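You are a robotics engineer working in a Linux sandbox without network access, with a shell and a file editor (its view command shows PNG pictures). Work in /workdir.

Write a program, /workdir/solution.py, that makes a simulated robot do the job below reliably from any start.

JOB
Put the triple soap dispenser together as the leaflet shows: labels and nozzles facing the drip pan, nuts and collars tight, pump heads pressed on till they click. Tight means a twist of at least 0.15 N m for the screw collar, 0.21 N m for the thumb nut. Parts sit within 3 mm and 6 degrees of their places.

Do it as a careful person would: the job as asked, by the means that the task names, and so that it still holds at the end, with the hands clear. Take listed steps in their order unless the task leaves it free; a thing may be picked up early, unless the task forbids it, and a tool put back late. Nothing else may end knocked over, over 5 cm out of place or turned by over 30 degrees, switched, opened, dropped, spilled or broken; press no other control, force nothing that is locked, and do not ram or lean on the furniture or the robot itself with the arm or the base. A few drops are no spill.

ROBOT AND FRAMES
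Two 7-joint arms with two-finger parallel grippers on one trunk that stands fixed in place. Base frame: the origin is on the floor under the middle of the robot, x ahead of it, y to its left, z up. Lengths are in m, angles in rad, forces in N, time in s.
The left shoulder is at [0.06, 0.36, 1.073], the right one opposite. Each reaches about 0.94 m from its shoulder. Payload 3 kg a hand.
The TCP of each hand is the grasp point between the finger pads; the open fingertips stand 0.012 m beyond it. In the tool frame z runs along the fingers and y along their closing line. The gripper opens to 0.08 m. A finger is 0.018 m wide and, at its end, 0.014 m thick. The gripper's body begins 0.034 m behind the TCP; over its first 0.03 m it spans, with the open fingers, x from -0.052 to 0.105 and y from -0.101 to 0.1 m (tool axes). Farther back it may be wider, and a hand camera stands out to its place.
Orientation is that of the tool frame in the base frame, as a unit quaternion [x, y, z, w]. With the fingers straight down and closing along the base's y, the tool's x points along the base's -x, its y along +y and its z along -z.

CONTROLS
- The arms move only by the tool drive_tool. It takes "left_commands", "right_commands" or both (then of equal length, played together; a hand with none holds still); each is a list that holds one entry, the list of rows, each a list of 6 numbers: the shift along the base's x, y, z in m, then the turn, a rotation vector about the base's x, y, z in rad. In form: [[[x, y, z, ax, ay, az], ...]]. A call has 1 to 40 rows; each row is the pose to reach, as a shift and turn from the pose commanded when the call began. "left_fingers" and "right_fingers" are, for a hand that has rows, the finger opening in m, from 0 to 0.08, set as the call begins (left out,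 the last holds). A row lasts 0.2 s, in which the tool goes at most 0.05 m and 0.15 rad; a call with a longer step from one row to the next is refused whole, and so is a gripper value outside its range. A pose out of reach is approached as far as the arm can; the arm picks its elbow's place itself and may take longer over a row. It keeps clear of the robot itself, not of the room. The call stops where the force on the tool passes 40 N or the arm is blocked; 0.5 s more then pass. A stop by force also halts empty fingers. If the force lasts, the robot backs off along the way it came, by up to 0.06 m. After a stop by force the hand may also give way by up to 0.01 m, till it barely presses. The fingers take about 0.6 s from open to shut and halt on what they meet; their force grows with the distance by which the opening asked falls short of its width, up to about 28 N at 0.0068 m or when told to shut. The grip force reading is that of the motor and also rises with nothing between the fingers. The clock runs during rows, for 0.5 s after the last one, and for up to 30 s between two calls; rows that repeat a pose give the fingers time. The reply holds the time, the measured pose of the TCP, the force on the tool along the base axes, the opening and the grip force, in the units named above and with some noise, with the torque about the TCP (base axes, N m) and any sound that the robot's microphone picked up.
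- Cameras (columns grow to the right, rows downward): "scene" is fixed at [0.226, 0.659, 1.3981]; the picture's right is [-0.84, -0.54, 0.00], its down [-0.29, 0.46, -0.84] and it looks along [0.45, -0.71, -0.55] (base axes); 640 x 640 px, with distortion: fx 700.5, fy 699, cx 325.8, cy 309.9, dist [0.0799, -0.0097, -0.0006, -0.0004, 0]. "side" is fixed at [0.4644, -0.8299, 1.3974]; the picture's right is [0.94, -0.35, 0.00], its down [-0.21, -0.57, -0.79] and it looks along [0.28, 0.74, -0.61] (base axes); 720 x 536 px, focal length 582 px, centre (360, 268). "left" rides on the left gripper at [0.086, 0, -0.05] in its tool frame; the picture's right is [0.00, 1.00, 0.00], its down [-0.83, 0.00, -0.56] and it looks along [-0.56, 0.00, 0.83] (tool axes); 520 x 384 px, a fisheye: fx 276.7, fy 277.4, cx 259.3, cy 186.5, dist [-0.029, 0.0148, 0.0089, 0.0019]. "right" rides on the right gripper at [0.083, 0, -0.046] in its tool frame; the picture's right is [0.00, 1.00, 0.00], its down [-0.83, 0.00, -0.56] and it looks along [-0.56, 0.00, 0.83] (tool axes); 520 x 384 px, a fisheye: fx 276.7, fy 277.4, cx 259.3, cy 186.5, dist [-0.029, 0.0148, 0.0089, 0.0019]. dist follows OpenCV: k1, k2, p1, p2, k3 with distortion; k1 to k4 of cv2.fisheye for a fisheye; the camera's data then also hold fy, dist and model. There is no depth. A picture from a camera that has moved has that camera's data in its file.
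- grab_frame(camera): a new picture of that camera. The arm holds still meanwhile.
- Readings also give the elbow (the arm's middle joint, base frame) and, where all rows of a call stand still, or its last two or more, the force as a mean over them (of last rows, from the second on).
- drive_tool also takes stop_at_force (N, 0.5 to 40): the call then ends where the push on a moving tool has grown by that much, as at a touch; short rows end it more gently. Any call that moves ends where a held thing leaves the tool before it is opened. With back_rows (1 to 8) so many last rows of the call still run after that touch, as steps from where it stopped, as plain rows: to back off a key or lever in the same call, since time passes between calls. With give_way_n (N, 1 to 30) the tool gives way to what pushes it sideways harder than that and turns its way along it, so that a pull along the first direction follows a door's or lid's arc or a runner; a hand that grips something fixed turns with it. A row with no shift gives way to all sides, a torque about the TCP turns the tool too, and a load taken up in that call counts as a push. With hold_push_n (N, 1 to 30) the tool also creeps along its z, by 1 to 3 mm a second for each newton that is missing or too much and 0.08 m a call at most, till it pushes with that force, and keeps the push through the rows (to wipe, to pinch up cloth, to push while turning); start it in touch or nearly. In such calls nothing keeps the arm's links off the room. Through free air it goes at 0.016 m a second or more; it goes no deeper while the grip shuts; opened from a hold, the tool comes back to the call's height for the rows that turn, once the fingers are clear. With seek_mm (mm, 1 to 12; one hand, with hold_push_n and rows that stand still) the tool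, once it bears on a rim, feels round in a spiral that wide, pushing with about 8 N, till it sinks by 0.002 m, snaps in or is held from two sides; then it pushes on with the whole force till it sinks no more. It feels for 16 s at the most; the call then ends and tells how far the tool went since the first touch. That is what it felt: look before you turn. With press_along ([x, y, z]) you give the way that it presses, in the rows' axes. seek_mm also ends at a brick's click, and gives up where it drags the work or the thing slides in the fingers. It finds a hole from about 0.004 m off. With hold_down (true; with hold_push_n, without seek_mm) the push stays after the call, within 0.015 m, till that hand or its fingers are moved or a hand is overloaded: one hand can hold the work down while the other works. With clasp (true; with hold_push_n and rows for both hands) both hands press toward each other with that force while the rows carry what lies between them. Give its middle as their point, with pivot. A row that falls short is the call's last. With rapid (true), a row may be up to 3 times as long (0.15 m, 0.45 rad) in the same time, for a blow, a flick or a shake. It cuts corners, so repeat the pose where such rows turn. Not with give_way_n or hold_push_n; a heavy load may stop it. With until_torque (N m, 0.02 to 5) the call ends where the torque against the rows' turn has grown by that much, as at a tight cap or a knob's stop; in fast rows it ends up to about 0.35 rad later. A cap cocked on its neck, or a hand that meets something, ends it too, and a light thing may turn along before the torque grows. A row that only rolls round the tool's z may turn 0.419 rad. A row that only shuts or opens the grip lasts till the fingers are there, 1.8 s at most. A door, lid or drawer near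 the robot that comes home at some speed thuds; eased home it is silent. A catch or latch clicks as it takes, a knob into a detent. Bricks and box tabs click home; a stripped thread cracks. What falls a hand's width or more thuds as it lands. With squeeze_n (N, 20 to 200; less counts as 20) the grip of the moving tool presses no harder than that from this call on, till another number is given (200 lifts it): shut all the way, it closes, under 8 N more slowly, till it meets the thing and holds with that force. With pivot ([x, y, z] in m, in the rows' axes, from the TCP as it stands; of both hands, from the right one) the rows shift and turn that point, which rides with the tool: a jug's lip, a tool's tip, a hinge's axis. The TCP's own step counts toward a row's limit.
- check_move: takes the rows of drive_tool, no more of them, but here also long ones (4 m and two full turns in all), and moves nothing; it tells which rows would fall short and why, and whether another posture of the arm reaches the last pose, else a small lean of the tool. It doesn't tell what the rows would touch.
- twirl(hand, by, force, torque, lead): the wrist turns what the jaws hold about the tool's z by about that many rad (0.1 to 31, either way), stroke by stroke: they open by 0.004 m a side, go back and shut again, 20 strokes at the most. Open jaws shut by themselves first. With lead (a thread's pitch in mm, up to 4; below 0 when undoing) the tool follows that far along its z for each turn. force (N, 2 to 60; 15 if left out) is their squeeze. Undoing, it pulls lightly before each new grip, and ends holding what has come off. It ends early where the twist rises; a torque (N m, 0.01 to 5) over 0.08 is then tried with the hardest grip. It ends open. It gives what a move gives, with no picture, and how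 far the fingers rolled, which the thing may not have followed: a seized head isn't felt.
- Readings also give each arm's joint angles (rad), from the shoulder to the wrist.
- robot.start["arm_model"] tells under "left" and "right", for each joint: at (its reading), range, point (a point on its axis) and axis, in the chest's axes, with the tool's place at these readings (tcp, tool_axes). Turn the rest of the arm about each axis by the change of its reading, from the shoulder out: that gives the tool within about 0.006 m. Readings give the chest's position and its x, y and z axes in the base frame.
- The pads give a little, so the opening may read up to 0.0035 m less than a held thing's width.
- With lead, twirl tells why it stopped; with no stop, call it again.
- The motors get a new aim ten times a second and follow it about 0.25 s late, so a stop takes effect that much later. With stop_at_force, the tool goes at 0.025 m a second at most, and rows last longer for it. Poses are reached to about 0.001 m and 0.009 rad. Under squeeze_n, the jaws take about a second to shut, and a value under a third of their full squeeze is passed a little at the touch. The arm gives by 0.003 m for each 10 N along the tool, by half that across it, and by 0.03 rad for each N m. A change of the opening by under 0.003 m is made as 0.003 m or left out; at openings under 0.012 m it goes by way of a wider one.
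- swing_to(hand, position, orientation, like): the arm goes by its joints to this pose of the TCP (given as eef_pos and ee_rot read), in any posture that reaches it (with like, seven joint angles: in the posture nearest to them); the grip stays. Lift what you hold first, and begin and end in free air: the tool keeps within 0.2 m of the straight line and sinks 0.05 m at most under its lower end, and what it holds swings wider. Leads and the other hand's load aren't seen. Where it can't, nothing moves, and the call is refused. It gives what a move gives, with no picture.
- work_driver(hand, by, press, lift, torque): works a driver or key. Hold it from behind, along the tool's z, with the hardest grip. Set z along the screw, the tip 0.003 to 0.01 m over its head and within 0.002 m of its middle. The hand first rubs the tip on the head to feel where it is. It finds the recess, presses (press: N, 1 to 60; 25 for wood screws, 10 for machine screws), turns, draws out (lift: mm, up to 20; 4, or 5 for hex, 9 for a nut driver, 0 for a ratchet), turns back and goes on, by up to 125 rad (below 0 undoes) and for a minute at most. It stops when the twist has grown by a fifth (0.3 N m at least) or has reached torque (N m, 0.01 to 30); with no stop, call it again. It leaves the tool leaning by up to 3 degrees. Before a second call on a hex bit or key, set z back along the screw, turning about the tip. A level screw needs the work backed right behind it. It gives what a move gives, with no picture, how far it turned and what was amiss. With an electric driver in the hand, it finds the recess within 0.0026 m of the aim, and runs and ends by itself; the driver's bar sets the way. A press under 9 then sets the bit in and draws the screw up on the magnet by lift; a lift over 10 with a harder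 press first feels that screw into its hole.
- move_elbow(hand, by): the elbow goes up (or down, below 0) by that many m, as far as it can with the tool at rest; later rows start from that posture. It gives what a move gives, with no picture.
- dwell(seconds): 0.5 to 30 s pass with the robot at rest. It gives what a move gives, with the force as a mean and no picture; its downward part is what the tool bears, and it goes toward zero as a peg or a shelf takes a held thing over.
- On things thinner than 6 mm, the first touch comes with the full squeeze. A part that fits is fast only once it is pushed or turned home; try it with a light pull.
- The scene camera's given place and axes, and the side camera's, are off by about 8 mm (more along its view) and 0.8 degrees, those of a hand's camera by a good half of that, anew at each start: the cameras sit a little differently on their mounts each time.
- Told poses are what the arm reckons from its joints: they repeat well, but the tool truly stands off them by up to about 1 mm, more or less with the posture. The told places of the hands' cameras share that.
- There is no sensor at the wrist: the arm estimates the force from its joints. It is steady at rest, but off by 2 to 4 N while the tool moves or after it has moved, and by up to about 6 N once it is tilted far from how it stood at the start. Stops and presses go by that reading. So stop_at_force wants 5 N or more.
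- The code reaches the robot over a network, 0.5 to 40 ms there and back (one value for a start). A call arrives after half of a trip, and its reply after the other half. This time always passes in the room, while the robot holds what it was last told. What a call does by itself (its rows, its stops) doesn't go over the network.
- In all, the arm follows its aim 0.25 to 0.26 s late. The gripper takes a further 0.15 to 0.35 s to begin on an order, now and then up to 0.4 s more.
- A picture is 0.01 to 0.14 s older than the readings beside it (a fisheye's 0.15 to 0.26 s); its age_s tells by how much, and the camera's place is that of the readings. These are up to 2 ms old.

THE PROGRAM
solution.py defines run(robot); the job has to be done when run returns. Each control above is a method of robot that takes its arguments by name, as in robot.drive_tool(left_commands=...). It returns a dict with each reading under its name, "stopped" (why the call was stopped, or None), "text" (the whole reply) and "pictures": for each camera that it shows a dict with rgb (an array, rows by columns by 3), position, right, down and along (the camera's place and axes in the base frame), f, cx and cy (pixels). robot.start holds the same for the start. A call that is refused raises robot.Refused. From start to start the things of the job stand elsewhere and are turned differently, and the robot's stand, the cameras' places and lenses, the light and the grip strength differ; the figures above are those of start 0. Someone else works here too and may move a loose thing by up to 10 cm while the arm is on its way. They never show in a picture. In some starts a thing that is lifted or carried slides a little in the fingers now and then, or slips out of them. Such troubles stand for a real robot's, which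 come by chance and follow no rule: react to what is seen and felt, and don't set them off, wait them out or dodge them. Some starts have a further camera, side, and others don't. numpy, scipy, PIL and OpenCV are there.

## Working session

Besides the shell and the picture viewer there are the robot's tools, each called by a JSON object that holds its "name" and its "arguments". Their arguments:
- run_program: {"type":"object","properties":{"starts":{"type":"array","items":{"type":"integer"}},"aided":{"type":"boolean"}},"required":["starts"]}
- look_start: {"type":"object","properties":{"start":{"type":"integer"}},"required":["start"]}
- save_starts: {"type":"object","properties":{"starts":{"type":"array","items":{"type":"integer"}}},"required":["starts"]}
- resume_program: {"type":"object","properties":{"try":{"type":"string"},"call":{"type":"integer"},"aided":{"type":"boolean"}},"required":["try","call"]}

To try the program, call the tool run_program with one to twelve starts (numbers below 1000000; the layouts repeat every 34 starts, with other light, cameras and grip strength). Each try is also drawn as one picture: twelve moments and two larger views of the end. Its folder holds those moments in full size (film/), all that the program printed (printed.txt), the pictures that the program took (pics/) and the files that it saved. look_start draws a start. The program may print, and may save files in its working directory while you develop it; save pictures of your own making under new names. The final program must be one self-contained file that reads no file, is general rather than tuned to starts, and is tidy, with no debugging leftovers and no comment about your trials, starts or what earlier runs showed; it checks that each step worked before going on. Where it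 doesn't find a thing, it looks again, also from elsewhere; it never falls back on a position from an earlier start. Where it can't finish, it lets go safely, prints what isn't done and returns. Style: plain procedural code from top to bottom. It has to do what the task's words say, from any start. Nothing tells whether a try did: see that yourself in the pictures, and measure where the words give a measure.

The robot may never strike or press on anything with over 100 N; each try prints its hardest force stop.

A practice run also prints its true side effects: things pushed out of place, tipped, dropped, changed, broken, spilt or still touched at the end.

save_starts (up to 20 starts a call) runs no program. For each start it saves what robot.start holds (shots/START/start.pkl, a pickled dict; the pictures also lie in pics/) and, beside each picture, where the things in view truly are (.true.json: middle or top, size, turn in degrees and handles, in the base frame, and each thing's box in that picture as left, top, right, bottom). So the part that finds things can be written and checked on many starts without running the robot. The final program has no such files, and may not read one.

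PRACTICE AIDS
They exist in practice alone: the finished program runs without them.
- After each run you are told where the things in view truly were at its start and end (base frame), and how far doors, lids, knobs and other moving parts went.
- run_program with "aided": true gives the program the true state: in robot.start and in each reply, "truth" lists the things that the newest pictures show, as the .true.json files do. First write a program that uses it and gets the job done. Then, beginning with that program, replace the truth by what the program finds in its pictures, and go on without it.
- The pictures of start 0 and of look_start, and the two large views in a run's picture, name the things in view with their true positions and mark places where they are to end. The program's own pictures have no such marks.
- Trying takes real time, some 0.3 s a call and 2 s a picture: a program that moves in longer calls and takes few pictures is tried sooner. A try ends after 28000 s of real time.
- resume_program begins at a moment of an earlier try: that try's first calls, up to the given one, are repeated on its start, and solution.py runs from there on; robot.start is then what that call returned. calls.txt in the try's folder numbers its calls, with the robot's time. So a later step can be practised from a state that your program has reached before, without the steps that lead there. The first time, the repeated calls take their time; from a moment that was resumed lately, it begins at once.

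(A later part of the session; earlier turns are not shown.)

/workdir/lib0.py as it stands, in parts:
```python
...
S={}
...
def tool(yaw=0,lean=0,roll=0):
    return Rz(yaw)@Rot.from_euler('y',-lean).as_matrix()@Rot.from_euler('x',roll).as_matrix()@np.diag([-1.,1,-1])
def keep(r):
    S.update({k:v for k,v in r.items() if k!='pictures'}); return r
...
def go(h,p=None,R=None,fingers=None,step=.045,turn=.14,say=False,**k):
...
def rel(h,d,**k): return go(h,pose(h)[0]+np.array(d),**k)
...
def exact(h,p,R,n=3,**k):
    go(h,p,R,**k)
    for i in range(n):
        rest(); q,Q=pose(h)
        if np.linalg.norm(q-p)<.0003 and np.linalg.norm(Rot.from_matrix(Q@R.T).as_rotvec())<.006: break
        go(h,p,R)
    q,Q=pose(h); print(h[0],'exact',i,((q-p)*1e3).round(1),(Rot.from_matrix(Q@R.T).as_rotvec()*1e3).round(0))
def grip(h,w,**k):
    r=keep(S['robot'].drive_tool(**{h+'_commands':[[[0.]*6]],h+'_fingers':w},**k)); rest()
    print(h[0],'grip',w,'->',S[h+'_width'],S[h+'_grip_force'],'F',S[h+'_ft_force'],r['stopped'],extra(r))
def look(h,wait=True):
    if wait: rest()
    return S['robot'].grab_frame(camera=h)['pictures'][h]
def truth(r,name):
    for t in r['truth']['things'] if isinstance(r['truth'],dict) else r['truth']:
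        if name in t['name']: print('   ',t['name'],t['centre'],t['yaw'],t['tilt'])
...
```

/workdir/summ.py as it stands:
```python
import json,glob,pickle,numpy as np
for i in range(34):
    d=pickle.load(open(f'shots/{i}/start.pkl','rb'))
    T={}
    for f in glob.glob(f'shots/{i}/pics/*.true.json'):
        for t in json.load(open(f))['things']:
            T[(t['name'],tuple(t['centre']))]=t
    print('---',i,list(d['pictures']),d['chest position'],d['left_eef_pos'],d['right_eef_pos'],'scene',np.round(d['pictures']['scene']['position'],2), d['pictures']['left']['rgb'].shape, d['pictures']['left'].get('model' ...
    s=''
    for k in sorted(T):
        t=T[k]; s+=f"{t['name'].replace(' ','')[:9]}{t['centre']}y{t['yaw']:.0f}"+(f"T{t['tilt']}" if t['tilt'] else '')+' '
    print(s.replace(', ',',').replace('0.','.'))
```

```bash
cd /workdir && python3 summ.py | cut -c1-1100
```

```text
--- 0 ['scene', 'right', 'left', 'side'] [0.0, 0.0, 1.073] [0.4072, 0.0528, 1.092] [0.4316, -0.2917, 1.1014] scene [0.23 0.66 1.4 ] (384, 520, 3) fisheye 276.7
bodywashf[.719,.107,.807]y-154 condition[.68,.339,.764]y-4T90 diptubepu[.654,-.323,.818]y-90 diptubepu[.72,-.323,.818]y-90 diptubepu[.786,-.323,.818]y-90 dripgrate[.605,-.214,.773]y-90 drippan[.605,.0,.758]y-90 lockbar[.848,-.1,.764]y-90 pumphead[.631,-.442,.759]y-103 pumphead[.727,-.401,.759]y-177 pumphead[.81,-.39,.759]y-90 screwcoll[.636,.201,.757]y-60 screwcoll[.739,.268,.757]y119 screwcoll[.804,.227,.757]y-163 shampoofl[.854,.127,.807]y-107 thumbnut[.669,-.38,.757]y27 
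--- 1 ['scene', 'right', 'left', 'side'] [-0.0, -0.0, 1.0731] [0.5922, 0.265, 1.0044] [0.5125, -0.2643, 1.1121] scene [ 1.31 -0.03  1.55] (384, 520, 3) fisheye 276.7
bodywashf[.719,.2,.807]y150 condition[.635,.225,.807]y-96 diptubepu[.654,-.223,.818]y-90 diptubepu[.72,-.223,.818]y-90 diptubepu[.786,-.223,.818]y-90 dripgrate[.605,-.114,.773]y-90 drippan[.605,.1,.758]y-90 lockbar[.848,.0,.764]y-90 pumphead[.63,-.29,.759]y-90 pumphead[.72,-.29,.759]y-90 pumphead[.822,-.289,.759]y-15 screwcoll[.677,.342,.757]y-131 screwcoll[.761,.294,.757]y-27 screwcoll[.824,.336,.757]y-29 shampoofl[.834,.21,.807]y-37 thumbnut[.689,-.336,.757]y31 
--- 2 ['scene', 'right', 'left', 'side'] [-0.0, -0.0001, 1.073] [0.594, 0.158, 1.0275] [0.5447, -0.2077, 1.1045] scene [-0.22 -1.1   1.78] (384, 520, 3) fisheye 276.7
bodywashf[.85,.218,.807]y0 condition[.773,.442,.764]y-23T90 diptubepu[.654,-.223,.818]y-90 diptubepu[.72,-.223,.818]y-90 diptubepu[.786,-.223,.818]y-90 dripgrate[.605,-.114,.773]y-90 drippan[.58,.121,.758]y-90 lockbar[.848,.0,.764]y-90 pumphead[.621,-.273,.759]y-89 pumphead[.697,-.292,.759]y176 pumphead[.81,-.29,.759]y-90 screwcoll[.651,.25,.757]y28 screwcoll[.761,.299,.757]y-37 screwcoll[.82,.315,.757]y-90 shampoofl[.839,.448,.764]y-93T90 thumbnut[.638,-.343,.757]y170 
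--- 3 ['scene', 'right', 'left', 'side'] [-0.0, 0.0, 1.073] [0.5701, 0.0148, 1.1116] [0.4533, -0.3819, 1.0462] scene [ 0.08 -0.92  2.3 ] (384, 520, 3) fisheye 276.7
bodywashf[.696,.251,.764]y157T90 condition[.856,.021,.807]y-35 diptubepu[.654,-.423,.818]y-90 diptubepu[.72,-.423,.818]y-90 diptubepu[.786,-.423,.818]y-90 dripgrate[.605,-.314,.773]y-90 drippan[.605,-.1,.758]y-90 lockbar[.848,-.2,.764]y-90 pumphead[.63,-.49,.759]y-90 pumphead[.639,-.548,.759]y-40 pumphead[.72,-.49,.759]y-90 screwcoll[.648,.121,.757]y-57 screwcoll[.736,.088,.757]y-36 screwcoll[.815,.124,.757]y-162 shampoofl[.733,-.002,.807]y-39 thumbnut[.72,-.55,.757]y-90 
--- 4 ['scene', 'right', 'left', 'side'] [-0.0001, 0.0, 1.0731] [0.6256, 0.2921, 1.0805] [0.5771, -0.2053, 1.0734] scene [ 1.19 -0.2   1.62] (384, 520, 3) fisheye 276.7
bodywashf[.814,.467,.801]y25T13 condition[.849,.276,.807]y60 diptubepu[.654,-.173,.818]y-90 diptubepu[.72,-.173,.818]y-90 diptubepu[.786,-.173,.818]y-90 dripgrate[.605,-.064,.773]y-90 drippan[.554,.175,.757]y-96T13 lockbar[.848,.05,.764]y-90 pumphead[.629,-.301,.759]y-134 pumphead[.71,-.228,.759]y83 pumphead[.81,-.24,.759]y-90 screwcoll[.7,.315,.757]y58 screwcoll[.733,.404,.757]y-64 screwcoll[.82,.365,.757]y-90 shampoofl[.62,.509,.764]y-171T90 thumbnut[.689,-.303,.757]y3 
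--- 5 ['scene', 'right', 'left', 'side'] [0.0001, -0.0, 1.0731] [0.5066, 0.1353, 1.1114] [0.5651, -0.2543, 1.0356] scene [ 1.21 -0.06  1.66] (384, 520, 3) fisheye 276.7
bodywashf[.728,.225,.807]y-87 condition[.635,.225,.807]y-96 diptubepu[.654,-.223,.818]y-90 diptubepu[.72,-.223,.818]y-90 diptubepu[.786,-.223,.818]y-90 dripgrate[.605,-.114,.773]y-90 drippan[.605,.1,.758]y-90 lockbar[.848,.0,.764]y-90 pumphead[.63,-.29,.759]y-90 pumphead[.66,-.353,.759]y169 pumphead[.72,-.29,.759]y-90 screwcoll[.692,.347,.757]y172 screwcoll[.75,.293,.757]y-157 screwcoll[.817,.366,.757]y-100 shampoofl[.826,.198,.807]y-112 thumbnut[.81,-.289,.757]y-141 
--- 6 ['scene', 'right', 'left', 'side'] [-0.0001, 0.0, 1.0729] [0.4829, 0.2155, 1.087] [0.4734, -0.2568, 1.0999] scene [ 0.52 -0.57  1.6 ] (384, 520, 3) fisheye 276.7
bodywashf[.716,.203,.807]y54 condition[.635,.225,.807]y-96 diptubepu[.654,-.223,.818]y-90 diptubepu[.72,-.223,.818]y-90 diptubepu[.786,-.223,.818]y-90 dripgrate[.605,-.114,.773]y-90 drippan[.605,.1,.758]y-90 lockbar[.848,.0,.764]y-90 pumphead[.63,-.29,.759]y-90 pumphead[.709,-.296,.759]y75 pumphead[.81,-.29,.759]y-90 screwcoll[.65,.305,.757]y-72 screwcoll[.82,.315,.757]y-90 screwcoll[.822,.245,.757]y137 shampoofl[.709,.44,.764]y-128T90 thumbnut[.717,-.372,.757]y-18 
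--- 7 ['scene', 'right', 'left', 'side'] [0.0, -0.0, 1.073] [0.6018, 0.1295, 1.0663] [0.5242, -0.3724, 1.0229] scene [ 0.84 -0.71  1.52] (384, 520, 3) fisheye 276.7
bodywashf[.728,.125,.807]y-87 condition[.666,.359,.764]y100T90 diptubepu[.654,-.323,.818]y-90 diptubepu[.72,-.323,.818]y-90 diptubepu[.786,-.323,.818]y-90 dripgrate[.605,-.214,.773]y-90 drippan[.605,.0,.758]y-90 lockbar[.848,-.1,.764]y-90 pumphead[.63,-.39,.759]y-90 pumphead[.72,-.39,.759]y-90 pumphead[.81,-.39,.759]y-90 screwcoll[.64,.153,.757]y-169 screwcoll[.763,.227,.757]y30 screwcoll[.82,.215,.757]y-90 shampoofl[.798,.089,.807]y2 thumbnut[.63,-.449,.757]y69 
--- 8 ['scene', 'right', 'left', 'side'] [-0.0, 0.0001, 1.073] [0.5152, 0.0869, 1.0183] [0.5395, -0.2811, 1.0825] scene [ 0.63 -0.67  1.64] (384, 520, 3) fisheye 276.7
bodywashf[.728,.125,.807]y-87 condition[.737,.354,.764]y-173T90 diptubepu[.654,-.323,.818]y-90 diptubepu[.72,-.323,.818]y-90 diptubepu[.786,-.323,.818]y-90 dripgrate[.605,-.214,.773]y-90 drippan[.564,.126,.758]y-93 lockbar[.848,-.1,.764]y-90 pumphead[.63,-.39,.759]y-90 pumphead[.737,-.473,.759]y-13 pumphead[.816,-.365,.759]y-87 screwcoll[.658,.148,.757]y18 screwcoll[.669,.246,.757]y89 screwcoll[.811,.185,.757]y-98 shampoofl[.82,.125,.807]y-86 thumbnut[.8,-.464,.758]y180T5 
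--- 9 ['scene', 'right', 'left', 'side'] [-0.0001, 0.0003, 1.0731] [0.5549, 0.1967, 1.0505] [0.5566, -0.3118, 1.0094] scene [ 0.92 -0.99  1.59] (384, 520, 3) fisheye 276.7
bodywashf[.667,.412,.798]y-3 condition[.764,.21,.807]y-165 diptubepu[.654,-.223,.818]y-90 diptubepu[.72,-.223,.818]y-90 diptubepu[.786,-.223,.818]y-90 dripgrate[.605,-.114,.773]y-90 drippan[.605,.1,.758]y-90 lockbar[.848,.0,.764]y-90 pumphead[.63,-.29,.759]y-90 pumphead[.72,-.29,.759]y-90 pumphead[.81,-.29,.759]y-90 screwcoll[.66,.315,.757]y-90 screwcoll[.711,.318,.757]y-7 screwcoll[.787,.299,.757]y-2 shampoofl[.816,.455,.798]y39 thumbnut[.67,-.352,.757]y-9 
--- 10 ['scene', 'right', 'left', 'side'] [-0.0, -0.0, 1.073] [0.5712, 0.1718, 1.0608] [0.618, -0.2898, 1.0292] scene [ 1.2  -0.56  1.42] (384, 520, 3) fisheye 276.7
bodywashf[.715,.229,.807]y78 condition[.635,.225,.807]y-96 diptubepu[.654,-.223,.818]y-90 diptubepu[.72,-.223,.818]y-90 diptubepu[.786,-.223,.818]y-90 dripgrate[.605,-.114,.773]y-90 drippan[.605,.1,.758]y-90 lockbar[.848,.0,.764]y-90 pumphead[.638,-.34,.759]y-179 pumphead[.72,-.29,.759]y-90 pumphead[.836,-.326,.759]y121 screwcoll[.673,.356,.757]y101 screwcoll[.74,.315,.757]y-90 screwcoll[.8,.331,.757]y-47 shampoofl[.841,.461,.764]y10T90 thumbnut[.689,-.351,.757]y14 
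--- 11 ['scene', 'right', 'left', 'side'] [0.0, -0.0, 1.073] [0.623, 0.2409, 1.0363] [0.5375, -0.2825, 1.0591] scene [ 0.75 -0.75  1.97] (384, 520, 3) fisheye 276.7
bodywashf[.713,.152,.807]y-18 condition[.635,.175,.807]y-96 diptubepu[.654,-.273,.818]y-90 diptubepu[.72,-.273,.818]y-90 diptubepu[.786,-.273,.818]y-90 dripgrate[.605,-.164,.773]y-90 drippan[.605,.05,.758]y-90 lockbar[.848,-.05,.764]y-90 pumphead[.63,-.34,.759]y-90 pumphead[.72,-.34,.759]y-90 pumphead[.75,-.423,.759]y4 screwcoll[.673,.319,.757]y-88 screwcoll[.731,.31,.757]y-97 screwcoll[.783,.282,.757]y7 shampoofl[.82,.362,.802]y136T10 thumbnut[.669,-.384,.757]y101 
--- 12 ['scene', 'right', 'left', 'side'] [-0.0, -0.0001, 1.0729] [0.587, 0.1558, 1.1033] [0.5485, -0.3193, 1.0373] scene [ 1.19 -0.15  1.65] (384, 520, 3) fisheye 276.7
bodywashf[.722,.213,.807]y-86 condition[.635,.225,.807]y-96 diptubepu[.654,-.223,.818]y-90 diptubepu[.72,-.223,.818]y-90 diptubepu[.786,-.223,.818]y-90 dripgrate[.605,-.114,.773]y-90 drippan[.605,.1,.758]y-90 lockbar[.848,.0,.764]y-90 pumphead[.64,-.36,.759]y-155 pumphead[.72,-.29,.759]y-90 pumphead[.825,-.378,.759]y4 screwcoll[.652,.292,.757]y8 screwcoll[.731,.364,.757]y161 screwcoll[.809,.342,.757]y156 shampoofl[.814,.191,.807]y-78 thumbnut[.642,-.273,.757]y-119 
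--- 13 ['scene', 'right', 'left', 'side'] [-0.0, 0.0001, 1.0728] [0.6354, 0.1988, 1.09] [0.5466, -0.3487, 1.0947] scene [ 1.39 -0.77  1.58] (384, 520, 3) fisheye 276.7
bodywashf[.787,.46,.764]y167T90 condition[.635,.225,.807]y-96 diptubepu[.654,-.223,.818]y-90 diptubepu[.72,-.223,.818]y-90 diptubepu[.786,-.223,.818]y-90 dripgrate[.605,-.114,.773]y-90 drippan[.568,.101,.758]y-89 lockbar[.848,.0,.764]y-90 pumphead[.62,-.33,.759]y-55 pumphead[.72,-.29,.759]y-90 pumphead[.81,-.29,.759]y-90 screwcoll[.657,.286,.757]y103 screwcoll[.722,.267,.757]y115 screwcoll[.795,.316,.757]y-31 shampoofl[.794,.213,.807]y-70 thumbnut[.689,-.341,.757]y173 
--- 14 ['scene', 'right', 'left', 'side'] [0.0002, 0.0, 1.073] [0.5111, 0.1598, 1.083] [0.622, -0.2512, 1.0711] scene [ 1.36 -0.09  1.58] (384, 520, 3) fisheye 276.7
bodywashf[.707,.43,.798]y26 condition[.731,.24,.807]y179 diptubepu[.654,-.223,.818]y-90 diptubepu[.72,-.223,.818]y-90 diptubepu[.786,-.223,.818]y-90 dripgrate[.605,-.114,.773]y-90 drippan[.556,.187,.757]y-96T14 lockbar[.848,.0,.764]y-90 pumphead[.64,-.35,.759]y120 pumphead[.723,-.268,.759]y-93 pumphead[.81,-.29,.759]y-90 screwcoll[.72,.358,.757]y-113 screwcoll[.766,.303,.757]y3 screwcoll[.814,.246,.757]y-118 shampoofl[.819,.459,.764]y78T90 thumbnut[.738,-.327,.757]y5 
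--- 15 ['scene', 'right', 'left', 'side'] [-0.0001, -0.0001, 1.073] [0.6374, 0.2065, 1.0877] [0.5535, -0.2788, 1.0275] scene [ 1.21 -0.14  1.68] (384, 520, 3) fisheye 276.7
bodywashf[.774,.442,.764]y-129T90 condition[.635,.225,.807]y-96 diptubepu[.654,-.223,.818]y-90 diptubepu[.72,-.223,.818]y-90 diptubepu[.786,-.223,.818]y-90 dripgrate[.605,-.114,.773]y-90 drippan[.605,.1,.758]y-90 lockbar[.848,.0,.764]y-90 pumphead[.627,-.356,.759]y-158 pumphead[.712,-.29,.759]y-53 pumphead[.832,-.268,.759]y4 screwcoll[.668,.285,.757]y-91 screwcoll[.74,.315,.757]y-90 screwcoll[.82,.315,.757]y-90 shampoofl[.763,.227,.807]y133 thumbnut[.714,-.369,.757]y-30 
--- 16 ['scene', 'right', 'left', 'side'] [0.0001, -0.0, 1.073] [0.4896, 0.2713, 1.0527] [0.6289, -0.2328, 1.0698] scene [ 1.24 -0.38  1.41] (384, 520, 3) fisheye 276.7
bodywashf[.72,.339,.807]y-108 condition[.635,.325,.807]y-96 diptubepu[.654,-.123,.818]y-90 diptubepu[.72,-.123,.818]y-90 diptubepu[.786,-.123,.818]y-90 dripgrate[.605,-.014,.773]y-90 drippan[.55,.224,.755]y-90T16 lockbar[.848,.1,.764]y-90 pumphead[.63,-.19,.759]y-90 pumphead[.641,-.261,.759]y-52 pumphead[.794,-.189,.759]y64 screwcoll[.637,.401,.757]y46 screwcoll[.66,.464,.757]y-72 screwcoll[.83,.363,.757]y-142 shampoofl[.837,.513,.798]y175 thumbnut[.708,-.191,.757]y-117 
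--- 17 ['scene', 'right', 'left', 'side'] [0.0002, -0.0, 1.073] [0.6353, 0.257, 1.0768] [0.5951, -0.3397, 1.0302] scene [ 1.11 -0.67  1.89] (384, 520, 3) fisheye 276.7
bodywashf[.754,.225,.807]y117 condition[.635,.225,.807]y-96 diptubepu[.654,-.223,.818]y-90 diptubepu[.72,-.223,.818]y-90 diptubepu[.786,-.223,.818]y-90 dripgrate[.605,-.114,.773]y-90 drippan[.605,.1,.758]y-90 lockbar[.848,.0,.764]y-90 pumphead[.63,-.29,.759]y-90 pumphead[.659,-.361,.759]y-106 pumphead[.834,-.272,.759]y21 screwcoll[.652,.295,.757]y110 screwcoll[.664,.369,.757]y-41 screwcoll[.82,.315,.757]y-90 shampoofl[.746,.458,.764]y2T90 thumbnut[.81,-.358,.758]y123T4 
--- 18 ['scene', 'right', 'left', 'side'] [-0.0001, 0.0001, 1.0729] [0.6369, 0.2523, 1.0166] [0.3492, -0.6647, 1.0144] scene [ 0.32 -0.79  1.71] (384, 520, 3) fisheye 276.7
bodywashf[.786,.443,.764]y-154T90 condition[.691,.226,.807]y72 diptubepu[.654,-.223,.818]y-90 diptubepu[.72,-.223,.818]y-90 diptubepu[.786,-.223,.818]y-90 dripgrate[.605,-.114,.773]y-90 drippan[.605,.1,.758]y-90 lockbar[.848,.0,.764]y-90 pumphead[.633,-.282,.759]y-44 pumphead[.72,-.29,.759]y-90 pumphead[.824,-.29,.759]y-63 screwcoll[.66,.315,.757]y-90 screwcoll[.685,.369,.757]y64 screwcoll[.727,.294,.757]y95 shampoofl[.8,.222,.807]y150 thumbnut[.674,-.346,.757]y-127 
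--- 19 ['scene', 'right', 'left', 'side'] [0.0, -0.0, 1.0729] [0.5976, 0.2318, 1.073] [0.5999, -0.2705, 1.09] scene [ 1.17 -0.26  1.64] (384, 520, 3) fisheye 276.7
bodywashf[.728,.275,.807]y-87 condition[.61,.491,.764]y73T90 diptubepu[.654,-.173,.818]y-90 diptubepu[.72,-.173,.818]y-90 diptubepu[.786,-.173,.818]y-90 dripgrate[.605,-.064,.773]y-90 drippan[.605,.15,.758]y-90 lockbar[.848,.05,.764]y-90 pumphead[.63,-.24,.759]y-90 pumphead[.778,-.323,.759]y4 pumphead[.81,-.24,.759]y-90 screwcoll[.643,.341,.757]y-62 screwcoll[.738,.396,.757]y-74 screwcoll[.834,.342,.757]y140 shampoofl[.8,.424,.807]y5 thumbnut[.674,-.294,.757]y-177 
--- 20 ['scene', 'right', 'left', 'side'] [0.0, -0.0, 1.0731] [0.4124, 0.588, 1.0603] [0.5326, -0.3139, 1.0369] scene [ 1.37 -0.32  1.6 ] (384, 520, 3) fisheye 276.7
bodywashf[.718,.089,.807]y178 condition[.635,.125,.807]y-96 diptubepu[.654,-.323,.818]y-90 diptubepu[.72,-.323,.818]y-90 diptubepu[.786,-.323,.818]y-90 dripgrate[.605,-.214,.773]y-90 drippan[.605,.0,.758]y-90 lockbar[.848,-.1,.764]y-90 pumphead[.63,-.39,.759]y-90 pumphead[.72,-.39,.759]y-90 pumphead[.793,-.382,.759]y167 screwcoll[.643,.2,.757]y-156 screwcoll[.753,.24,.757]y-112 screwcoll[.824,.266,.757]y-10 shampoofl[.864,.147,.807]y59 thumbnut[.678,-.464,.757]y-178 
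--- 21 ['scene', 'right', 'left', 'side'] [0.0001, -0.0, 1.0732] [0.683, 0.1334, 1.0144] [0.5858, -0.3336, 1.0473] scene [ 1.38 -0.42  1.37] (384, 520, 3) fisheye 276.7
bodywashf[.745,.108,.807]y126 condition[.635,.125,.807]y-96 diptubepu[.654,-.323,.818]y-90 diptubepu[.72,-.323,.818]y-90 diptubepu[.786,-.323,.818]y-90 dripgrate[.605,-.214,.773]y-90 drippan[.605,.0,.758]y-90 lockbar[.848,-.1,.764]y-90 pumphead[.63,-.39,.759]y-90 pumphead[.72,-.39,.759]y-90 pumphead[.81,-.39,.759]y-90 screwcoll[.69,.238,.757]y-116 screwcoll[.789,.268,.757]y19 screwcoll[.816,.202,.757]y-69 shampoofl[.781,.351,.798]y-91 thumbnut[.775,-.441,.757]y39 
--- 22 ['scene', 'right', 'left', 'side'] [-0.0001, 0.0003, 1.0731] [0.5101, 0.1403, 1.1011] [0.5454, -0.2219, 1.0291] scene [ 0.78 -0.56  1.6 ] (384, 520, 3) fisheye 276.7
bodywashf[.728,.225,.807]y-87 condition[.635,.225,.807]y-96 diptubepu[.654,-.223,.818]y-90 diptubepu[.72,-.223,.818]y-90 diptubepu[.786,-.223,.818]y-90 dripgrate[.605,-.114,.773]y-90 drippan[.605,.1,.758]y-90 lockbar[.848,.0,.764]y-90 pumphead[.63,-.29,.759]y-90 pumphead[.72,-.29,.759]y-90 pumphead[.81,-.29,.759]y-90 screwcoll[.675,.319,.757]y-169 screwcoll[.747,.369,.757]y13 screwcoll[.815,.363,.757]y-73 shampoofl[.857,.271,.807]y130 thumbnut[.692,-.34,.757]y149 
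--- 23 ['scene', 'right', 'left', 'side'] [-0.0001, -0.0001, 1.073] [0.6381, 0.2749, 1.0815] [0.5238, -0.3048, 1.1092] scene [ 1.34 -0.23  1.54] (384, 520, 3) fisheye 276.7
bodywashf[.728,.225,.807]y-87 condition[.635,.225,.807]y-96 diptubepu[.654,-.223,.818]y-90 diptubepu[.72,-.223,.818]y-90 diptubepu[.786,-.223,.818]y-90 dripgrate[.605,-.114,.773]y-90 drippan[.605,.1,.758]y-90 lockbar[.848,.0,.764]y-90 pumphead[.652,-.329,.759]y-74 pumphead[.732,-.287,.759]y-12 pumphead[.81,-.29,.759]y-90 screwcoll[.66,.315,.757]y-90 screwcoll[.689,.369,.757]y-22 screwcoll[.755,.329,.757]y-89 shampoofl[.832,.442,.764]y-9T90 thumbnut[.717,-.372,.757]y130 
--- 24 ['scene', 'right', 'left', 'side'] [-0.0001, 0.0001, 1.0728] [0.5703, 0.1485, 1.0415] [0.4874, -0.3328, 1.1102] scene [ 0.94 -0.88  1.8 ] (384, 520, 3) fisheye 276.7
bodywashf[.671,.397,.764]y-111T90 condition[.74,.15,.807]y-78 diptubepu[.654,-.273,.818]y-90 diptubepu[.72,-.273,.818]y-90 diptubepu[.786,-.273,.818]y-90 dripgrate[.605,-.164,.773]y-90 drippan[.605,.05,.758]y-90 lockbar[.848,-.05,.764]y-90 pumphead[.642,-.328,.759]y68 pumphead[.732,-.329,.759]y101 pumphead[.834,-.376,.757]y1T13 screwcoll[.66,.265,.757]y-90 screwcoll[.808,.315,.757]y92 screwcoll[.81,.233,.757]y23 shampoofl[.86,.161,.807]y162 thumbnut[.667,-.379,.757]y-83 
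--- 25 ['scene', 'right', 'left', 'side'] [0.0, -0.0002, 1.073] [0.5912, 0.1529, 1.0711] [0.4728, -0.2027, 1.0717] scene [0.23 0.7  1.42] (384, 520, 3) fisheye 276.7
bodywashf[.83,.464,.798]y-142 condition[.698,.417,.801]y151T13 diptubepu[.654,-.223,.818]y-90 diptubepu[.72,-.223,.818]y-90 diptubepu[.786,-.223,.818]y-90 dripgrate[.605,-.114,.773]y-90 drippan[.558,.219,.758]y86T17 lockbar[.848,.0,.764]y-90 pumphead[.657,-.359,.759]y174 pumphead[.72,-.29,.759]y-90 pumphead[.81,-.29,.759]y-90 screwcoll[.719,.263,.757]y29 screwcoll[.76,.356,.757]y-176 screwcoll[.82,.294,.757]y-90 shampoofl[.737,.195,.807]y-13 thumbnut[.777,-.359,.757]y56 
--- 26 ['scene', 'right', 'left', 'side'] [-0.0001, 0.0001, 1.0732] [0.6272, 0.2752, 1.0995] [0.5051, -0.2088, 1.0718] scene [ 1.13 -0.65  1.9 ] (384, 520, 3) fisheye 276.7
bodywashf[.741,.219,.807]y158 condition[.635,.225,.807]y-96 diptubepu[.654,-.223,.818]y-90 diptubepu[.72,-.223,.818]y-90 diptubepu[.786,-.223,.818]y-90 dripgrate[.605,-.114,.773]y-90 drippan[.605,.1,.758]y-90 lockbar[.848,.0,.764]y-90 pumphead[.626,-.362,.759]y-125 pumphead[.734,-.286,.759]y-50 pumphead[.81,-.29,.759]y-90 screwcoll[.629,.368,.757]y45 screwcoll[.728,.345,.757]y-146 screwcoll[.808,.314,.757]y-20 shampoofl[.862,.192,.807]y153 thumbnut[.72,-.35,.757]y-90 
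--- 27 ['scene', 'right', 'left', 'side'] [0.0, -0.0, 1.0729] [0.6392, 0.1969, 1.0259] [0.4743, -0.2767, 1.0656] scene [ 0.51 -0.47  1.7 ] (384, 520, 3) fisheye 276.7
bodywashf[.807,.449,.764]y-164T90 condition[.739,.196,.807]y5 diptubepu[.654,-.223,.818]y-90 diptubepu[.72,-.223,.818]y-90 diptubepu[.786,-.223,.818]y-90 dripgrate[.605,-.114,.773]y-90 drippan[.605,.1,.758]y-90 lockbar[.848,.0,.764]y-90 pumphead[.63,-.29,.759]y-90 pumphead[.72,-.29,.759]y-90 pumphead[.81,-.29,.759]y-90 screwcoll[.686,.288,.757]y-29 screwcoll[.714,.355,.757]y142 screwcoll[.828,.294,.757]y-8 shampoofl[.82,.225,.807]y-86 thumbnut[.696,-.364,.757]y-54 
--- 28 ['scene', 'right', 'left', 'side'] [0.0001, -0.0001, 1.073] [0.4988, 0.1648, 1.0478] [0.4627, -0.2432, 1.0867] scene [ 0.54 -0.62  1.54] (384, 520, 3) fisheye 276.7
bodywashf[.701,.453,.764]y-2T90 condition[.844,.234,.807]y176 diptubepu[.654,-.223,.818]y-90 diptubepu[.72,-.223,.818]y-90 diptubepu[.786,-.223,.818]y-90 dripgrate[.605,-.114,.773]y-90 drippan[.57,.107,.758]y-104 lockbar[.848,.0,.764]y-90 pumphead[.63,-.29,.759]y-90 pumphead[.72,-.29,.759]y-90 pumphead[.832,-.298,.759]y96 screwcoll[.647,.257,.757]y-75 screwcoll[.738,.246,.757]y26 screwcoll[.793,.314,.757]y2 shampoofl[.799,.375,.807]y-166 thumbnut[.664,-.367,.757]y22 
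--- 29 ['scene', 'right', 'left', 'side'] [-0.0, -0.0002, 1.0729] [0.5672, 0.2902, 1.0787] [0.5555, -0.1944, 1.0933] scene [ 0.98 -0.44  1.61] (384, 520, 3) fisheye 276.7
bodywashf[.816,.425,.807]y101 condition[.635,.275,.807]y-96 diptubepu[.654,-.173,.818]y-90 diptubepu[.72,-.173,.818]y-90 diptubepu[.786,-.173,.818]y-90 dripgrate[.605,-.064,.773]y-90 drippan[.605,.15,.758]y-90 lockbar[.848,.05,.764]y-90 pumphead[.643,-.308,.759]y69 pumphead[.652,-.247,.759]y-67 pumphead[.81,-.24,.759]y-90 screwcoll[.681,.379,.757]y-30 screwcoll[.74,.365,.757]y-90 screwcoll[.82,.365,.757]y-90 shampoofl[.734,.284,.807]y126 thumbnut[.739,-.294,.757]y46 
--- 30 ['scene', 'right', 'left', 'side'] [-0.0001, -0.0, 1.073] [0.4797, 0.0737, 1.0163] [0.3189, -0.6909, 1.0153] scene [ 0.06 -0.98  1.94] (384, 520, 3) fisheye 276.7
bodywashf[.728,.125,.807]y-87 condition[.828,.132,.807]y156 diptubepu[.654,-.323,.818]y-90 diptubepu[.72,-.323,.818]y-90 diptubepu[.786,-.323,.818]y-90 dripgrate[.605,-.214,.773]y-90 drippan[.605,.0,.758]y-90 lockbar[.848,-.1,.764]y-90 pumphead[.66,-.461,.759]y-112 pumphead[.704,-.379,.759]y-134 pumphead[.81,-.39,.759]y-90 screwcoll[.636,.185,.757]y-76 screwcoll[.74,.215,.757]y-90 screwcoll[.831,.236,.757]y9 shampoofl[.779,.355,.798]y-5 thumbnut[.72,-.45,.757]y-90 
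--- 31 ['scene', 'right', 'left', 'side'] [0.0001, 0.0001, 1.073] [0.6032, 0.2302, 1.0908] [0.5658, -0.3764, 1.0101] scene [ 1.19 -0.51  1.44] (384, 520, 3) fisheye 276.7
bodywashf[.717,.141,.807]y-83 condition[.635,.175,.807]y-96 diptubepu[.654,-.273,.818]y-90 diptubepu[.72,-.273,.818]y-90 diptubepu[.786,-.273,.818]y-90 dripgrate[.605,-.164,.773]y-90 drippan[.605,.05,.758]y-90 lockbar[.848,-.05,.764]y-90 pumphead[.63,-.34,.759]y-90 pumphead[.72,-.34,.759]y-90 pumphead[.81,-.34,.759]y-90 screwcoll[.629,.293,.757]y150 screwcoll[.753,.318,.757]y79 screwcoll[.81,.197,.757]y0 shampoofl[.739,.379,.798]y3 thumbnut[.677,-.414,.757]y-111 
--- 32 ['scene', 'right', 'left', 'side'] [-0.0, 0.0001, 1.0728] [0.5868, 0.2934, 1.0623] [0.5136, -0.2258, 1.0408] scene [1.32 0.04 1.56] (384, 520, 3) fisheye 276.7
bodywashf[.801,.218,.807]y67 condition[.635,.225,.807]y-96 diptubepu[.654,-.223,.818]y-90 diptubepu[.72,-.223,.818]y-90 diptubepu[.786,-.223,.818]y-90 dripgrate[.605,-.114,.773]y-90 drippan[.565,.238,.758]y90 lockbar[.848,.0,.764]y-90 pumphead[.63,-.29,.759]y-90 pumphead[.655,-.371,.759]y40 pumphead[.834,-.298,.759]y169 screwcoll[.66,.315,.757]y-90 screwcoll[.76,.339,.757]y44 screwcoll[.834,.298,.757]y-155 shampoofl[.74,.448,.798]y-13 thumbnut[.779,-.342,.757]y71 
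--- 33 ['scene', 'right', 'left', 'side'] [0.0, -0.0, 1.0732] [0.6059, 0.2511, 1.0732] [0.6174, -0.2231, 1.04] scene [ 1.33 -0.28  1.48] (384, 520, 3) fisheye 276.7
bodywashf[.728,.209,.807]y68 condition[.635,.225,.807]y-96 diptubepu[.654,-.223,.818]y-90 diptubepu[.72,-.223,.818]y-90 diptubepu[.786,-.223,.818]y-90 dripgrate[.605,-.114,.773]y-90 drippan[.605,.1,.758]y-90 lockbar[.848,.0,.764]y-90 pumphead[.63,-.29,.759]y-90 pumphead[.635,-.343,.759]y-56 pumphead[.72,-.29,.759]y-90 screwcoll[.652,.343,.757]y146 screwcoll[.76,.309,.757]y54 screwcoll[.821,.272,.757]y-46 shampoofl[.773,.457,.764]y-103T90 thumbnut[.805,-.304,.757]y78 
```

View /workdir/start0/pics/000_scene.png

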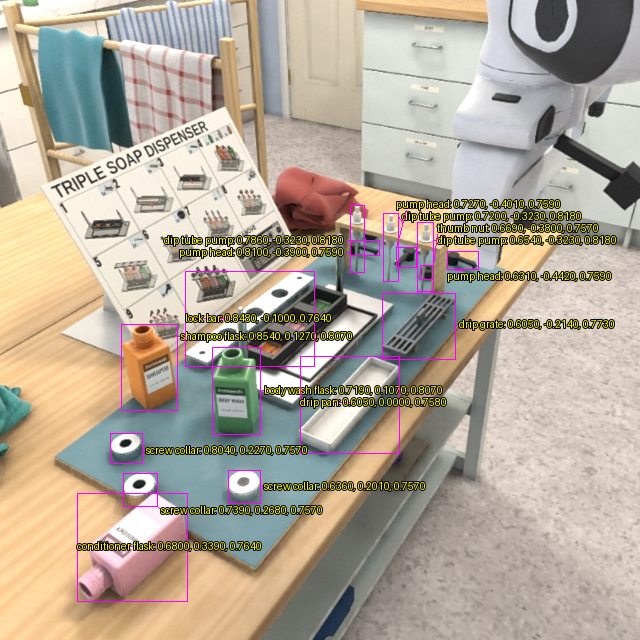

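View /workdir/runs/008_start1/film.png

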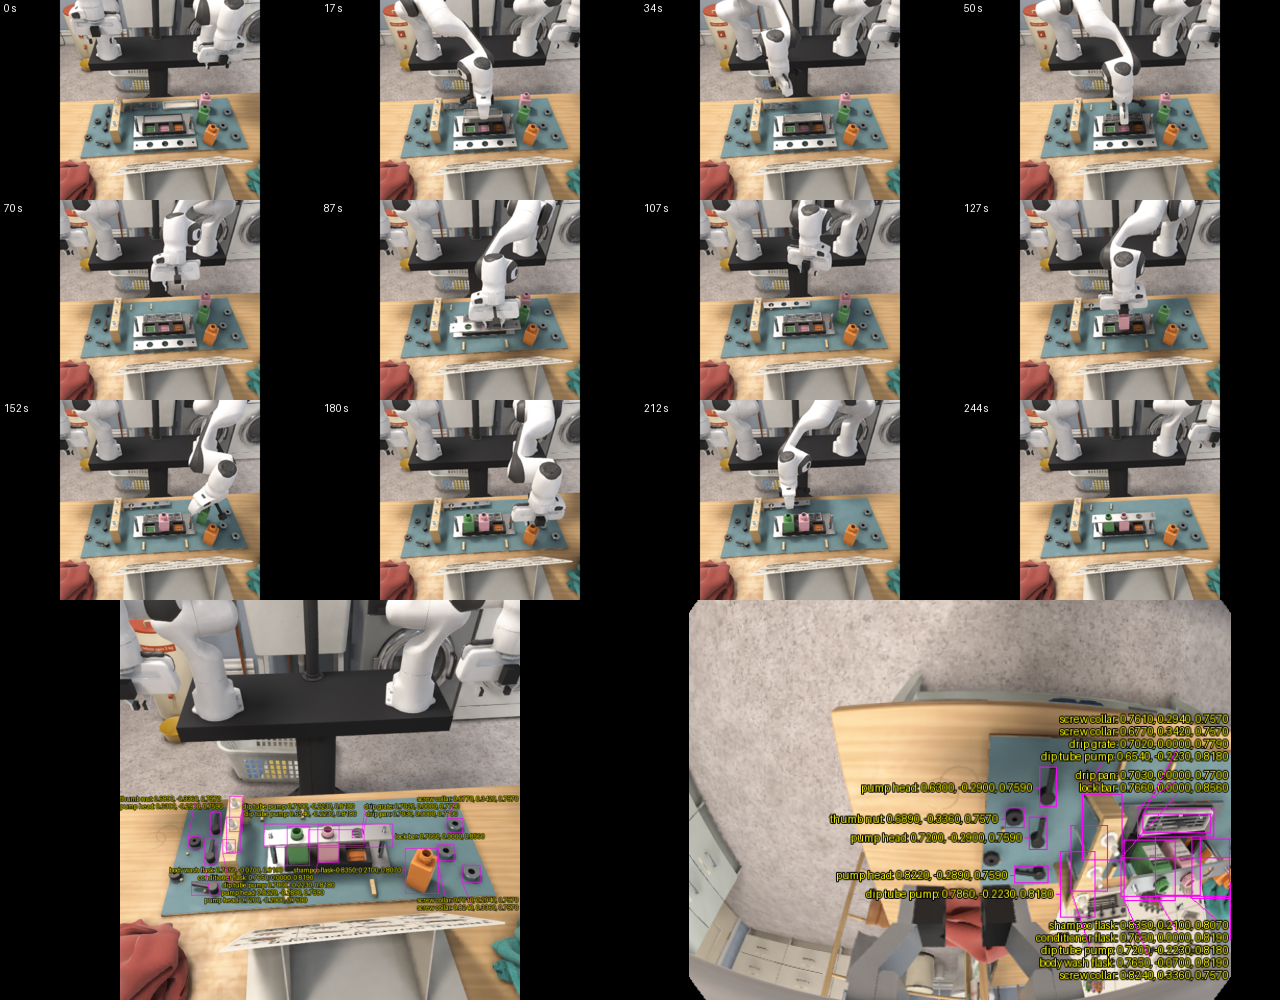

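```bash
cd /workdir && cat runs/008_start1/solution.py | sed -n '55,140p' | cut -c1-220; cat runs/009_start1/printed.txt | cut -c1-400
```

```text
    pi=np.pi; A=np.array; rad=np.radians
    h='left'
    for nm,c,y0,y1,lean,py in (('cond',[.635,.225],-6,0,0,0),('body',[.719,.2],-151,-31,12,-.07),('shamp',[.834,.21],0,-53,0,.07)):
        R=tool(rad(y0),rad(lean)); c=A(c+[.857])+[.0003,-.0007,0]
        go(h,c+[0,0,.12],R,fingers=.045); exact(h,c+[0,0,.035],R); look(h)
        go(h,c,R,step=.02,say=True); grip(h,0); truth(S,nm)
        rel(h,[0,0,.14],step=.025,say=True); look(h); truth(S,nm)
        R=tool(rad(y1),rad(lean)); t=A([.7653,-.0007+py,.869])
        go(h,t+[0,0,.13],R,step=.03); exact(h,t+[0,0,.03],R,step=.03); look(h); truth(S,nm)
        go(h,t-[0,0,.004],R,stop_at_force=7,say=True); truth(S,nm); grip(h,.04); rel(h,[0,0,.11]); look(h); truth(S,nm)
    R=tool(-pi/2); c=A([.592,-.099+.035-.0007,.765])
    go(h,[.6,0,.98],R,fingers=.06); go(h,c+[0,0,.1],R); exact(h,c+[0,0,.03],R); look(h); go(h,c,R,step=.02,say=True); grip(h,0); truth(S,'bar')
    rel(h,[0,0,.14],step=.02,say=True); look(h); truth(S,'bar')
    t=A([.7653,.035-.0007,.860]); go(h,t+[0,0,.045],R,step=.02); exact(h,t+[0,0,.028],R); look(h); truth(S,'bar')
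    go(h,t-[0,0,.004],R,stop_at_force=7,say=True); truth(S,'bar'); grip(h,.055); rel(h,[0,0,.1]); go(h,[.68,.0,.98],tool(0)); look(h); truth(S,'bar')
    go(h,[.5,.42,1.05],tool(0))
[ 0.6886 -0.3366  0.763 ]
r exact 2 [0.6 0.2 0.1] [ 6. -6.  1.]
r to [ 0.6886 -0.3366  0.763 ] err [-0.1  0.3  0. ] [-4. -1.  3.] F [-0.9, -0.6, 0.9] w 0.0452  []
r grip 0 -> 0.0273 30.5 F [-0.4, -1.2, 1.1] None []
r to [ 0.6888 -0.337   0.9322] err [-0.7 -0.6  0.6] [ 1.  4. -3.] F [-1.0, -1.9, 1.5] w 0.0273  []
    thumb nut [0.688, -0.336, 0.928] 31.0 0
r exact 2 [0.3 0.1 0.3] [ 3. -6.  3.]
    thumb nut [0.765, -0.13, 0.89] -42.0 0
r to [ 0.7646 -0.1306  0.873 ] err [-0.8  0.2  7.2] [ 2. -2. -5.] F [-0.2, -1.4, 1.7] w 0.0273 stopped in row 1 (right hand): the force on the tool changed by as muc []
    thumb nut [0.765, -0.13, 0.875] -42.0 0
twirl {'by': 6.3, 'lead': 1.25, 'torque': 0.3} [0.7641, -0.1305, 0.8795] 0.0423 [0.1, -0.2, 0.9] [0.07, 0.21, 0.06] -0.024 29 None ['fingers rolled: 6.301', 'strokes: 4']
    thumb nut [0.765, -0.13, 0.874] -44.0 0
twirl {'by': 31, 'lead': 1.25, 'torque': 0.3} [0.7645, -0.1297, 0.8762] 0.0432 [-1.6, -1.5, 1.3] [0.16, -0.2, -0.1] 1.84 64 None ['fingers rolled: 17.628', 'strokes: 7']
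    thumb nut [0.765, -0.13, 0.871] 23.0 0
    thumb nut [0.765, -0.13, 0.871] 23.0 0
```

```bash
cd /workdir && cat > e.py <<'EOF'
def tw(h,**k):
    t=S['t']; r=keep(S['robot'].twirl(hand=h,**k)); print('twirl',k,round(S['t']-t),r['stopped'],list(r.keys())); print(r['text'])
def at(name,near):
    return min((np.array(t['centre']) for t in S['truth'] if name in t['name']),key=lambda c:np.linalg.norm(c[:2]-near))
def main(robot):
    pi=np.pi; A=np.array; rad=np.radians
    L=A([.0003,-.0007,0]); Rr=A([-.0004,-.0006,0])
    h='left'
    R=tool(rad(-6)); c=A([.635,.225,.857])+L
    go(h,c+[0,0,.12],R,fingers=.045); exact(h,c+[0,0,.035],R)
    go(h,c,R,step=.02,say=True); grip(h,0)
    rel(h,[0,0,.14],step=.025,say=True)
    R=tool(0); t=A([.765,0,.869])+L
    go(h,t+[0,0,.13],R,step=.03); exact(h,t+[0,0,.03],R,step=.03)
    go(h,t-[0,0,.004],R,stop_at_force=7,say=True); grip(h,.04); rel(h,[0,0,.11]); look(h); truth(S,'cond')
    go(h,[.6,.3,1.0],tool(0))
    h='right'; R=tool(0); c=A([.654,-.223,.868])+Rr
    go(h,c+[0,0,.12],R,fingers=.03); exact(h,c+[0,0,.035],R); look(h)
    go(h,c,R,step=.02,say=True); grip(h,0); look(h); truth(S,'dip')
    rel(h,[0,0,.15],step=.02,say=True); look(h); truth(S,'dip')
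    R=tool(.3); t=A([.765,0,.868+.024])+Rr
    go(h,t+[0,0,.125],R,step=.03); exact(h,t+[0,0,.11],R); look(h); truth(S,'dip')
    go(h,t+[0,0,.045],R,stop_at_force=6,say=True); look(h)
    go(h,t-[0,0,.004],R,stop_at_force=6,say=True); truth(S,'dip'); grip(h,.03); rel(h,[0,0,.06]); look(h); truth(S,'dip')
    go(h,[.6,-.3,1.0],tool(0))
    h='left'; R=tool(0); c=A([.675,.319,.749+.013])+L
    go(h,c+[0,0,.15],R,fingers=.055); exact(h,c+[0,0,.035],R); look(h); c[:2]=at('collar',c[:2])[:2]+L[:2]
    go(h,c,R,step=.02,say=True); grip(h,0); truth(S,'collar')
    rel(h,[0,0,.2],step=.025,say=True); look(h); truth(S,'collar')
    R=tool(-.3); t=A([.765,0,.865+.013])+L
    go(h,t+[0,0,.08],R,step=.03); exact(h,t+[0,0,.05],R); look(h); truth(S,'collar')
    go(h,t-[0,0,.004],R,stop_at_force=6,say=True); look(h); truth(S,'collar')
    tw(h,by=31,lead=3,torque=.22); look(h); truth(S,'collar'); truth(S,'cond')
    tw(h,by=3,lead=3,torque=.22); look(h); truth(S,'collar'); truth(S,'cond')
    rel(h,[0,0,.06]); go(h,[.6,.3,1.0],tool(0))
    h='right'; R=tool(0); c=A([.65,-.29,.749+.012])+Rr
    R=tool(pi/2)
    go(h,c+[0,0,.2],R,fingers=.04); look(h); truth(S,'head')
EOF
cat lib0.py e.py > solution.py
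```

```text
(no output)
```

{"name": "run_program", "arguments": {"starts": [22], "aided": true}}

```text
start 22: the program ran to its end; ended at 178 s after 106 calls; force stops 0; side effects: none; picture: runs/010_start22/film.png
truly, at the start (base frame, m): shampoo flask middle [0.857, 0.271, 0.807], turned 130.0 degrees; dip tube pump middle [0.654, -0.223, 0.818], turned -90.0 degrees; conditioner flask middle [0.635, 0.225, 0.807], turned -96.0 degrees; dip tube pump middle [0.72, -0.223, 0.818], turned -90.0 degrees; body wash flask middle [0.728, 0.225, 0.807], turned -87.0 degrees; dip tube pump middle [0.786, -0.223, 0.818], turned -90.0 degrees; lock bar middle [0.848, 0.0, 0.764], turned -90.0 degrees; drip pan middle [0.605, 0.1, 0.758], turned -90.0 degrees; drip grate middle [0.605, -0.114, 0.773], turned -90.0 degrees; screw collar middle [0.747, 0.369, 0.757], turned 13.0 degrees; pump head middle [0.63, -0.29, 0.759], turned -90.0 degrees; screw collar middle [0.675, 0.319, 0.757], turned -169.0 degrees; pump head middle [0.72, -0.29, 0.759], turned -90.0 degrees; screw collar middle [0.815, 0.363, 0.757], turned -73.0 degrees; pump head middle [0.81, -0.29, 0.759], turned -90.0 degrees; thumb nut middle [0.692, -0.34, 0.757], turned 149.0 degrees
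truly, at the end (base frame, m): shampoo flask middle [0.857, 0.271, 0.807], turned 130.0 degrees; dip tube pump middle [0.765, -0.001, 0.842], turned -59.0 degrees; conditioner flask middle [0.765, 0.0, 0.819], turned -89.0 degrees; dip tube pump middle [0.72, -0.223, 0.818], turned -90.0 degrees; body wash flask middle [0.728, 0.225, 0.807], turned -87.0 degrees; dip tube pump middle [0.786, -0.223, 0.818], turned -90.0 degrees; lock bar middle [0.848, 0.0, 0.764], turned -90.0 degrees; drip pan middle [0.605, 0.1, 0.758], turned -90.0 degrees; drip grate middle [0.605, -0.114, 0.773], turned -90.0 degrees; screw collar middle [0.747, 0.369, 0.757], turned 13.0 degrees; pump head middle [0.63, -0.29, 0.759], turned -90.0 degrees; screw collar middle [0.765, 0.0, 0.873], turned 162.0 degrees; pump head middle [0.72, -0.29, 0.759], turned -90.0 degrees; screw collar middle [0.815, 0.363, 0.757], turned -73.0 degrees; pump head middle [0.81, -0.29, 0.759], turned -90.0 degrees; thumb nut middle [0.692, -0.34, 0.757], turned 149.0 degrees
203, -2.197]
left_elbow: [0.3541, 0.2401, 1.1502]
right_eef_pos: [0.6012, -0.2987, 1.0001]
right_ee_rot: [0.003, 1.0, -0.003, -0.001]
right_ft_force: [1.9, 1.2, 0.2]
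right_mean force: [1.79, 1.06, 0.22]
right_ft_torque: [-0.35, 0.21, 0.03]
right_width: 0.0299
right_grip_force: 0.1
right_joint angles: [0.108, 0.073, 0.005, 2.171, -0.005, 0.901, 0.124]
right_elbow: [0.165, -0.3482, 1.382]
chest position: [-0.0001, 0.0003, 1.0731]
chest axes: [[1.0, 0.0, 0.0], [0.0, 1.0, 0.0], [0.0, 0.0, 1.0]]
fingers rolled: 12.392
strokes: 6
stopped: the twist at the wrist rose to the torque asked for
    screw collar [0.747, 0.369, 0.757] 13.0 0
    screw collar [0.765, 0.0, 0.873] 174.0 0
    screw collar [0.815, 0.363, 0.757] -73.0 0
    conditioner flask [0.765, 0.0, 0.819] -89.0 0
twirl {'by': 3, 'lead': 3, 'torque': 0.22} 13 the twist at the wrist rose to the torque asked for ['stopped', 'text', 't', 'left_eef_pos', 'left_ee_rot', 'left_ft_force', 'left_mean force', 'left_ft_torque', 'left_width', 'left_grip_force', 'left_joint angles', 'left_elbow', 'right_eef_pos', 'right_ee_rot', 'right_ft_force', 'right_mean force', 'right_ft_torque', 'right_width', 'right_grip_force', 'right_joint angles', 'right_elbow', 'chest position', 'chest axes', 'fingers rolled', 'strokes', 'truth', 'pictures']
t: 165.8
left_eef_pos: [0.7641, -0.0009, 0.8794]
left_ee_rot: [0.999, 0.054, 0.005, -0.003]
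left_ft_force: [-0.9, 0.1, 1.1]
left_mean force: [-0.87, 0.09, 1.13]
left_ft_torque: [-0.16, -0.3, -0.05]
left_width: 0.0544
left_grip_force: 0.1
left_joint angles: [0.279, 1.093, 0.391, 0.897, -0.382, 1.203, -2.426]
left_elbow: [0.355, 0.2429, 1.151]
right_eef_pos: [0.6012, -0.2987, 1.0001]
right_ee_rot: [0.003, 1.0, -0.003, -0.001]
right_ft_force: [1.6, 1.3, 0.0]
right_mean force: [1.68, 1.21, 0.07]
right_ft_torque: [-0.37, 0.18, 0.04]
right_width: 0.0299
right_grip_force: 0.0
right_joint angles: [0.108, 0.073, 0.005, 2.171, -0.005, 0.901, 0.124]
right_elbow: [0.165, -0.3482, 1.382]
chest position: [-0.0001, 0.0003, 1.0731]
chest axes: [[1.0, 0.0, 0.0], [0.0, 1.0, 0.0], [0.0, 0.0, 1.0]]
fingers rolled: 0.209
strokes: 2
stopped: the twist at the wrist rose to the torque asked for
    screw collar [0.747, 0.369, 0.757] 13.0 0
    screw collar [0.765, 0.0, 0.873] 162.0 0
    screw collar [0.815, 0.363, 0.757] -73.0 0
    conditioner flask [0.765, 0.0, 0.819] -89.0 0
    pump head [0.63, -0.29, 0.759] -90.0 0
    pump head [0.72, -0.29, 0.759] -90.0 0
    pump head [0.81, -0.29, 0.759] -90.0 0
```

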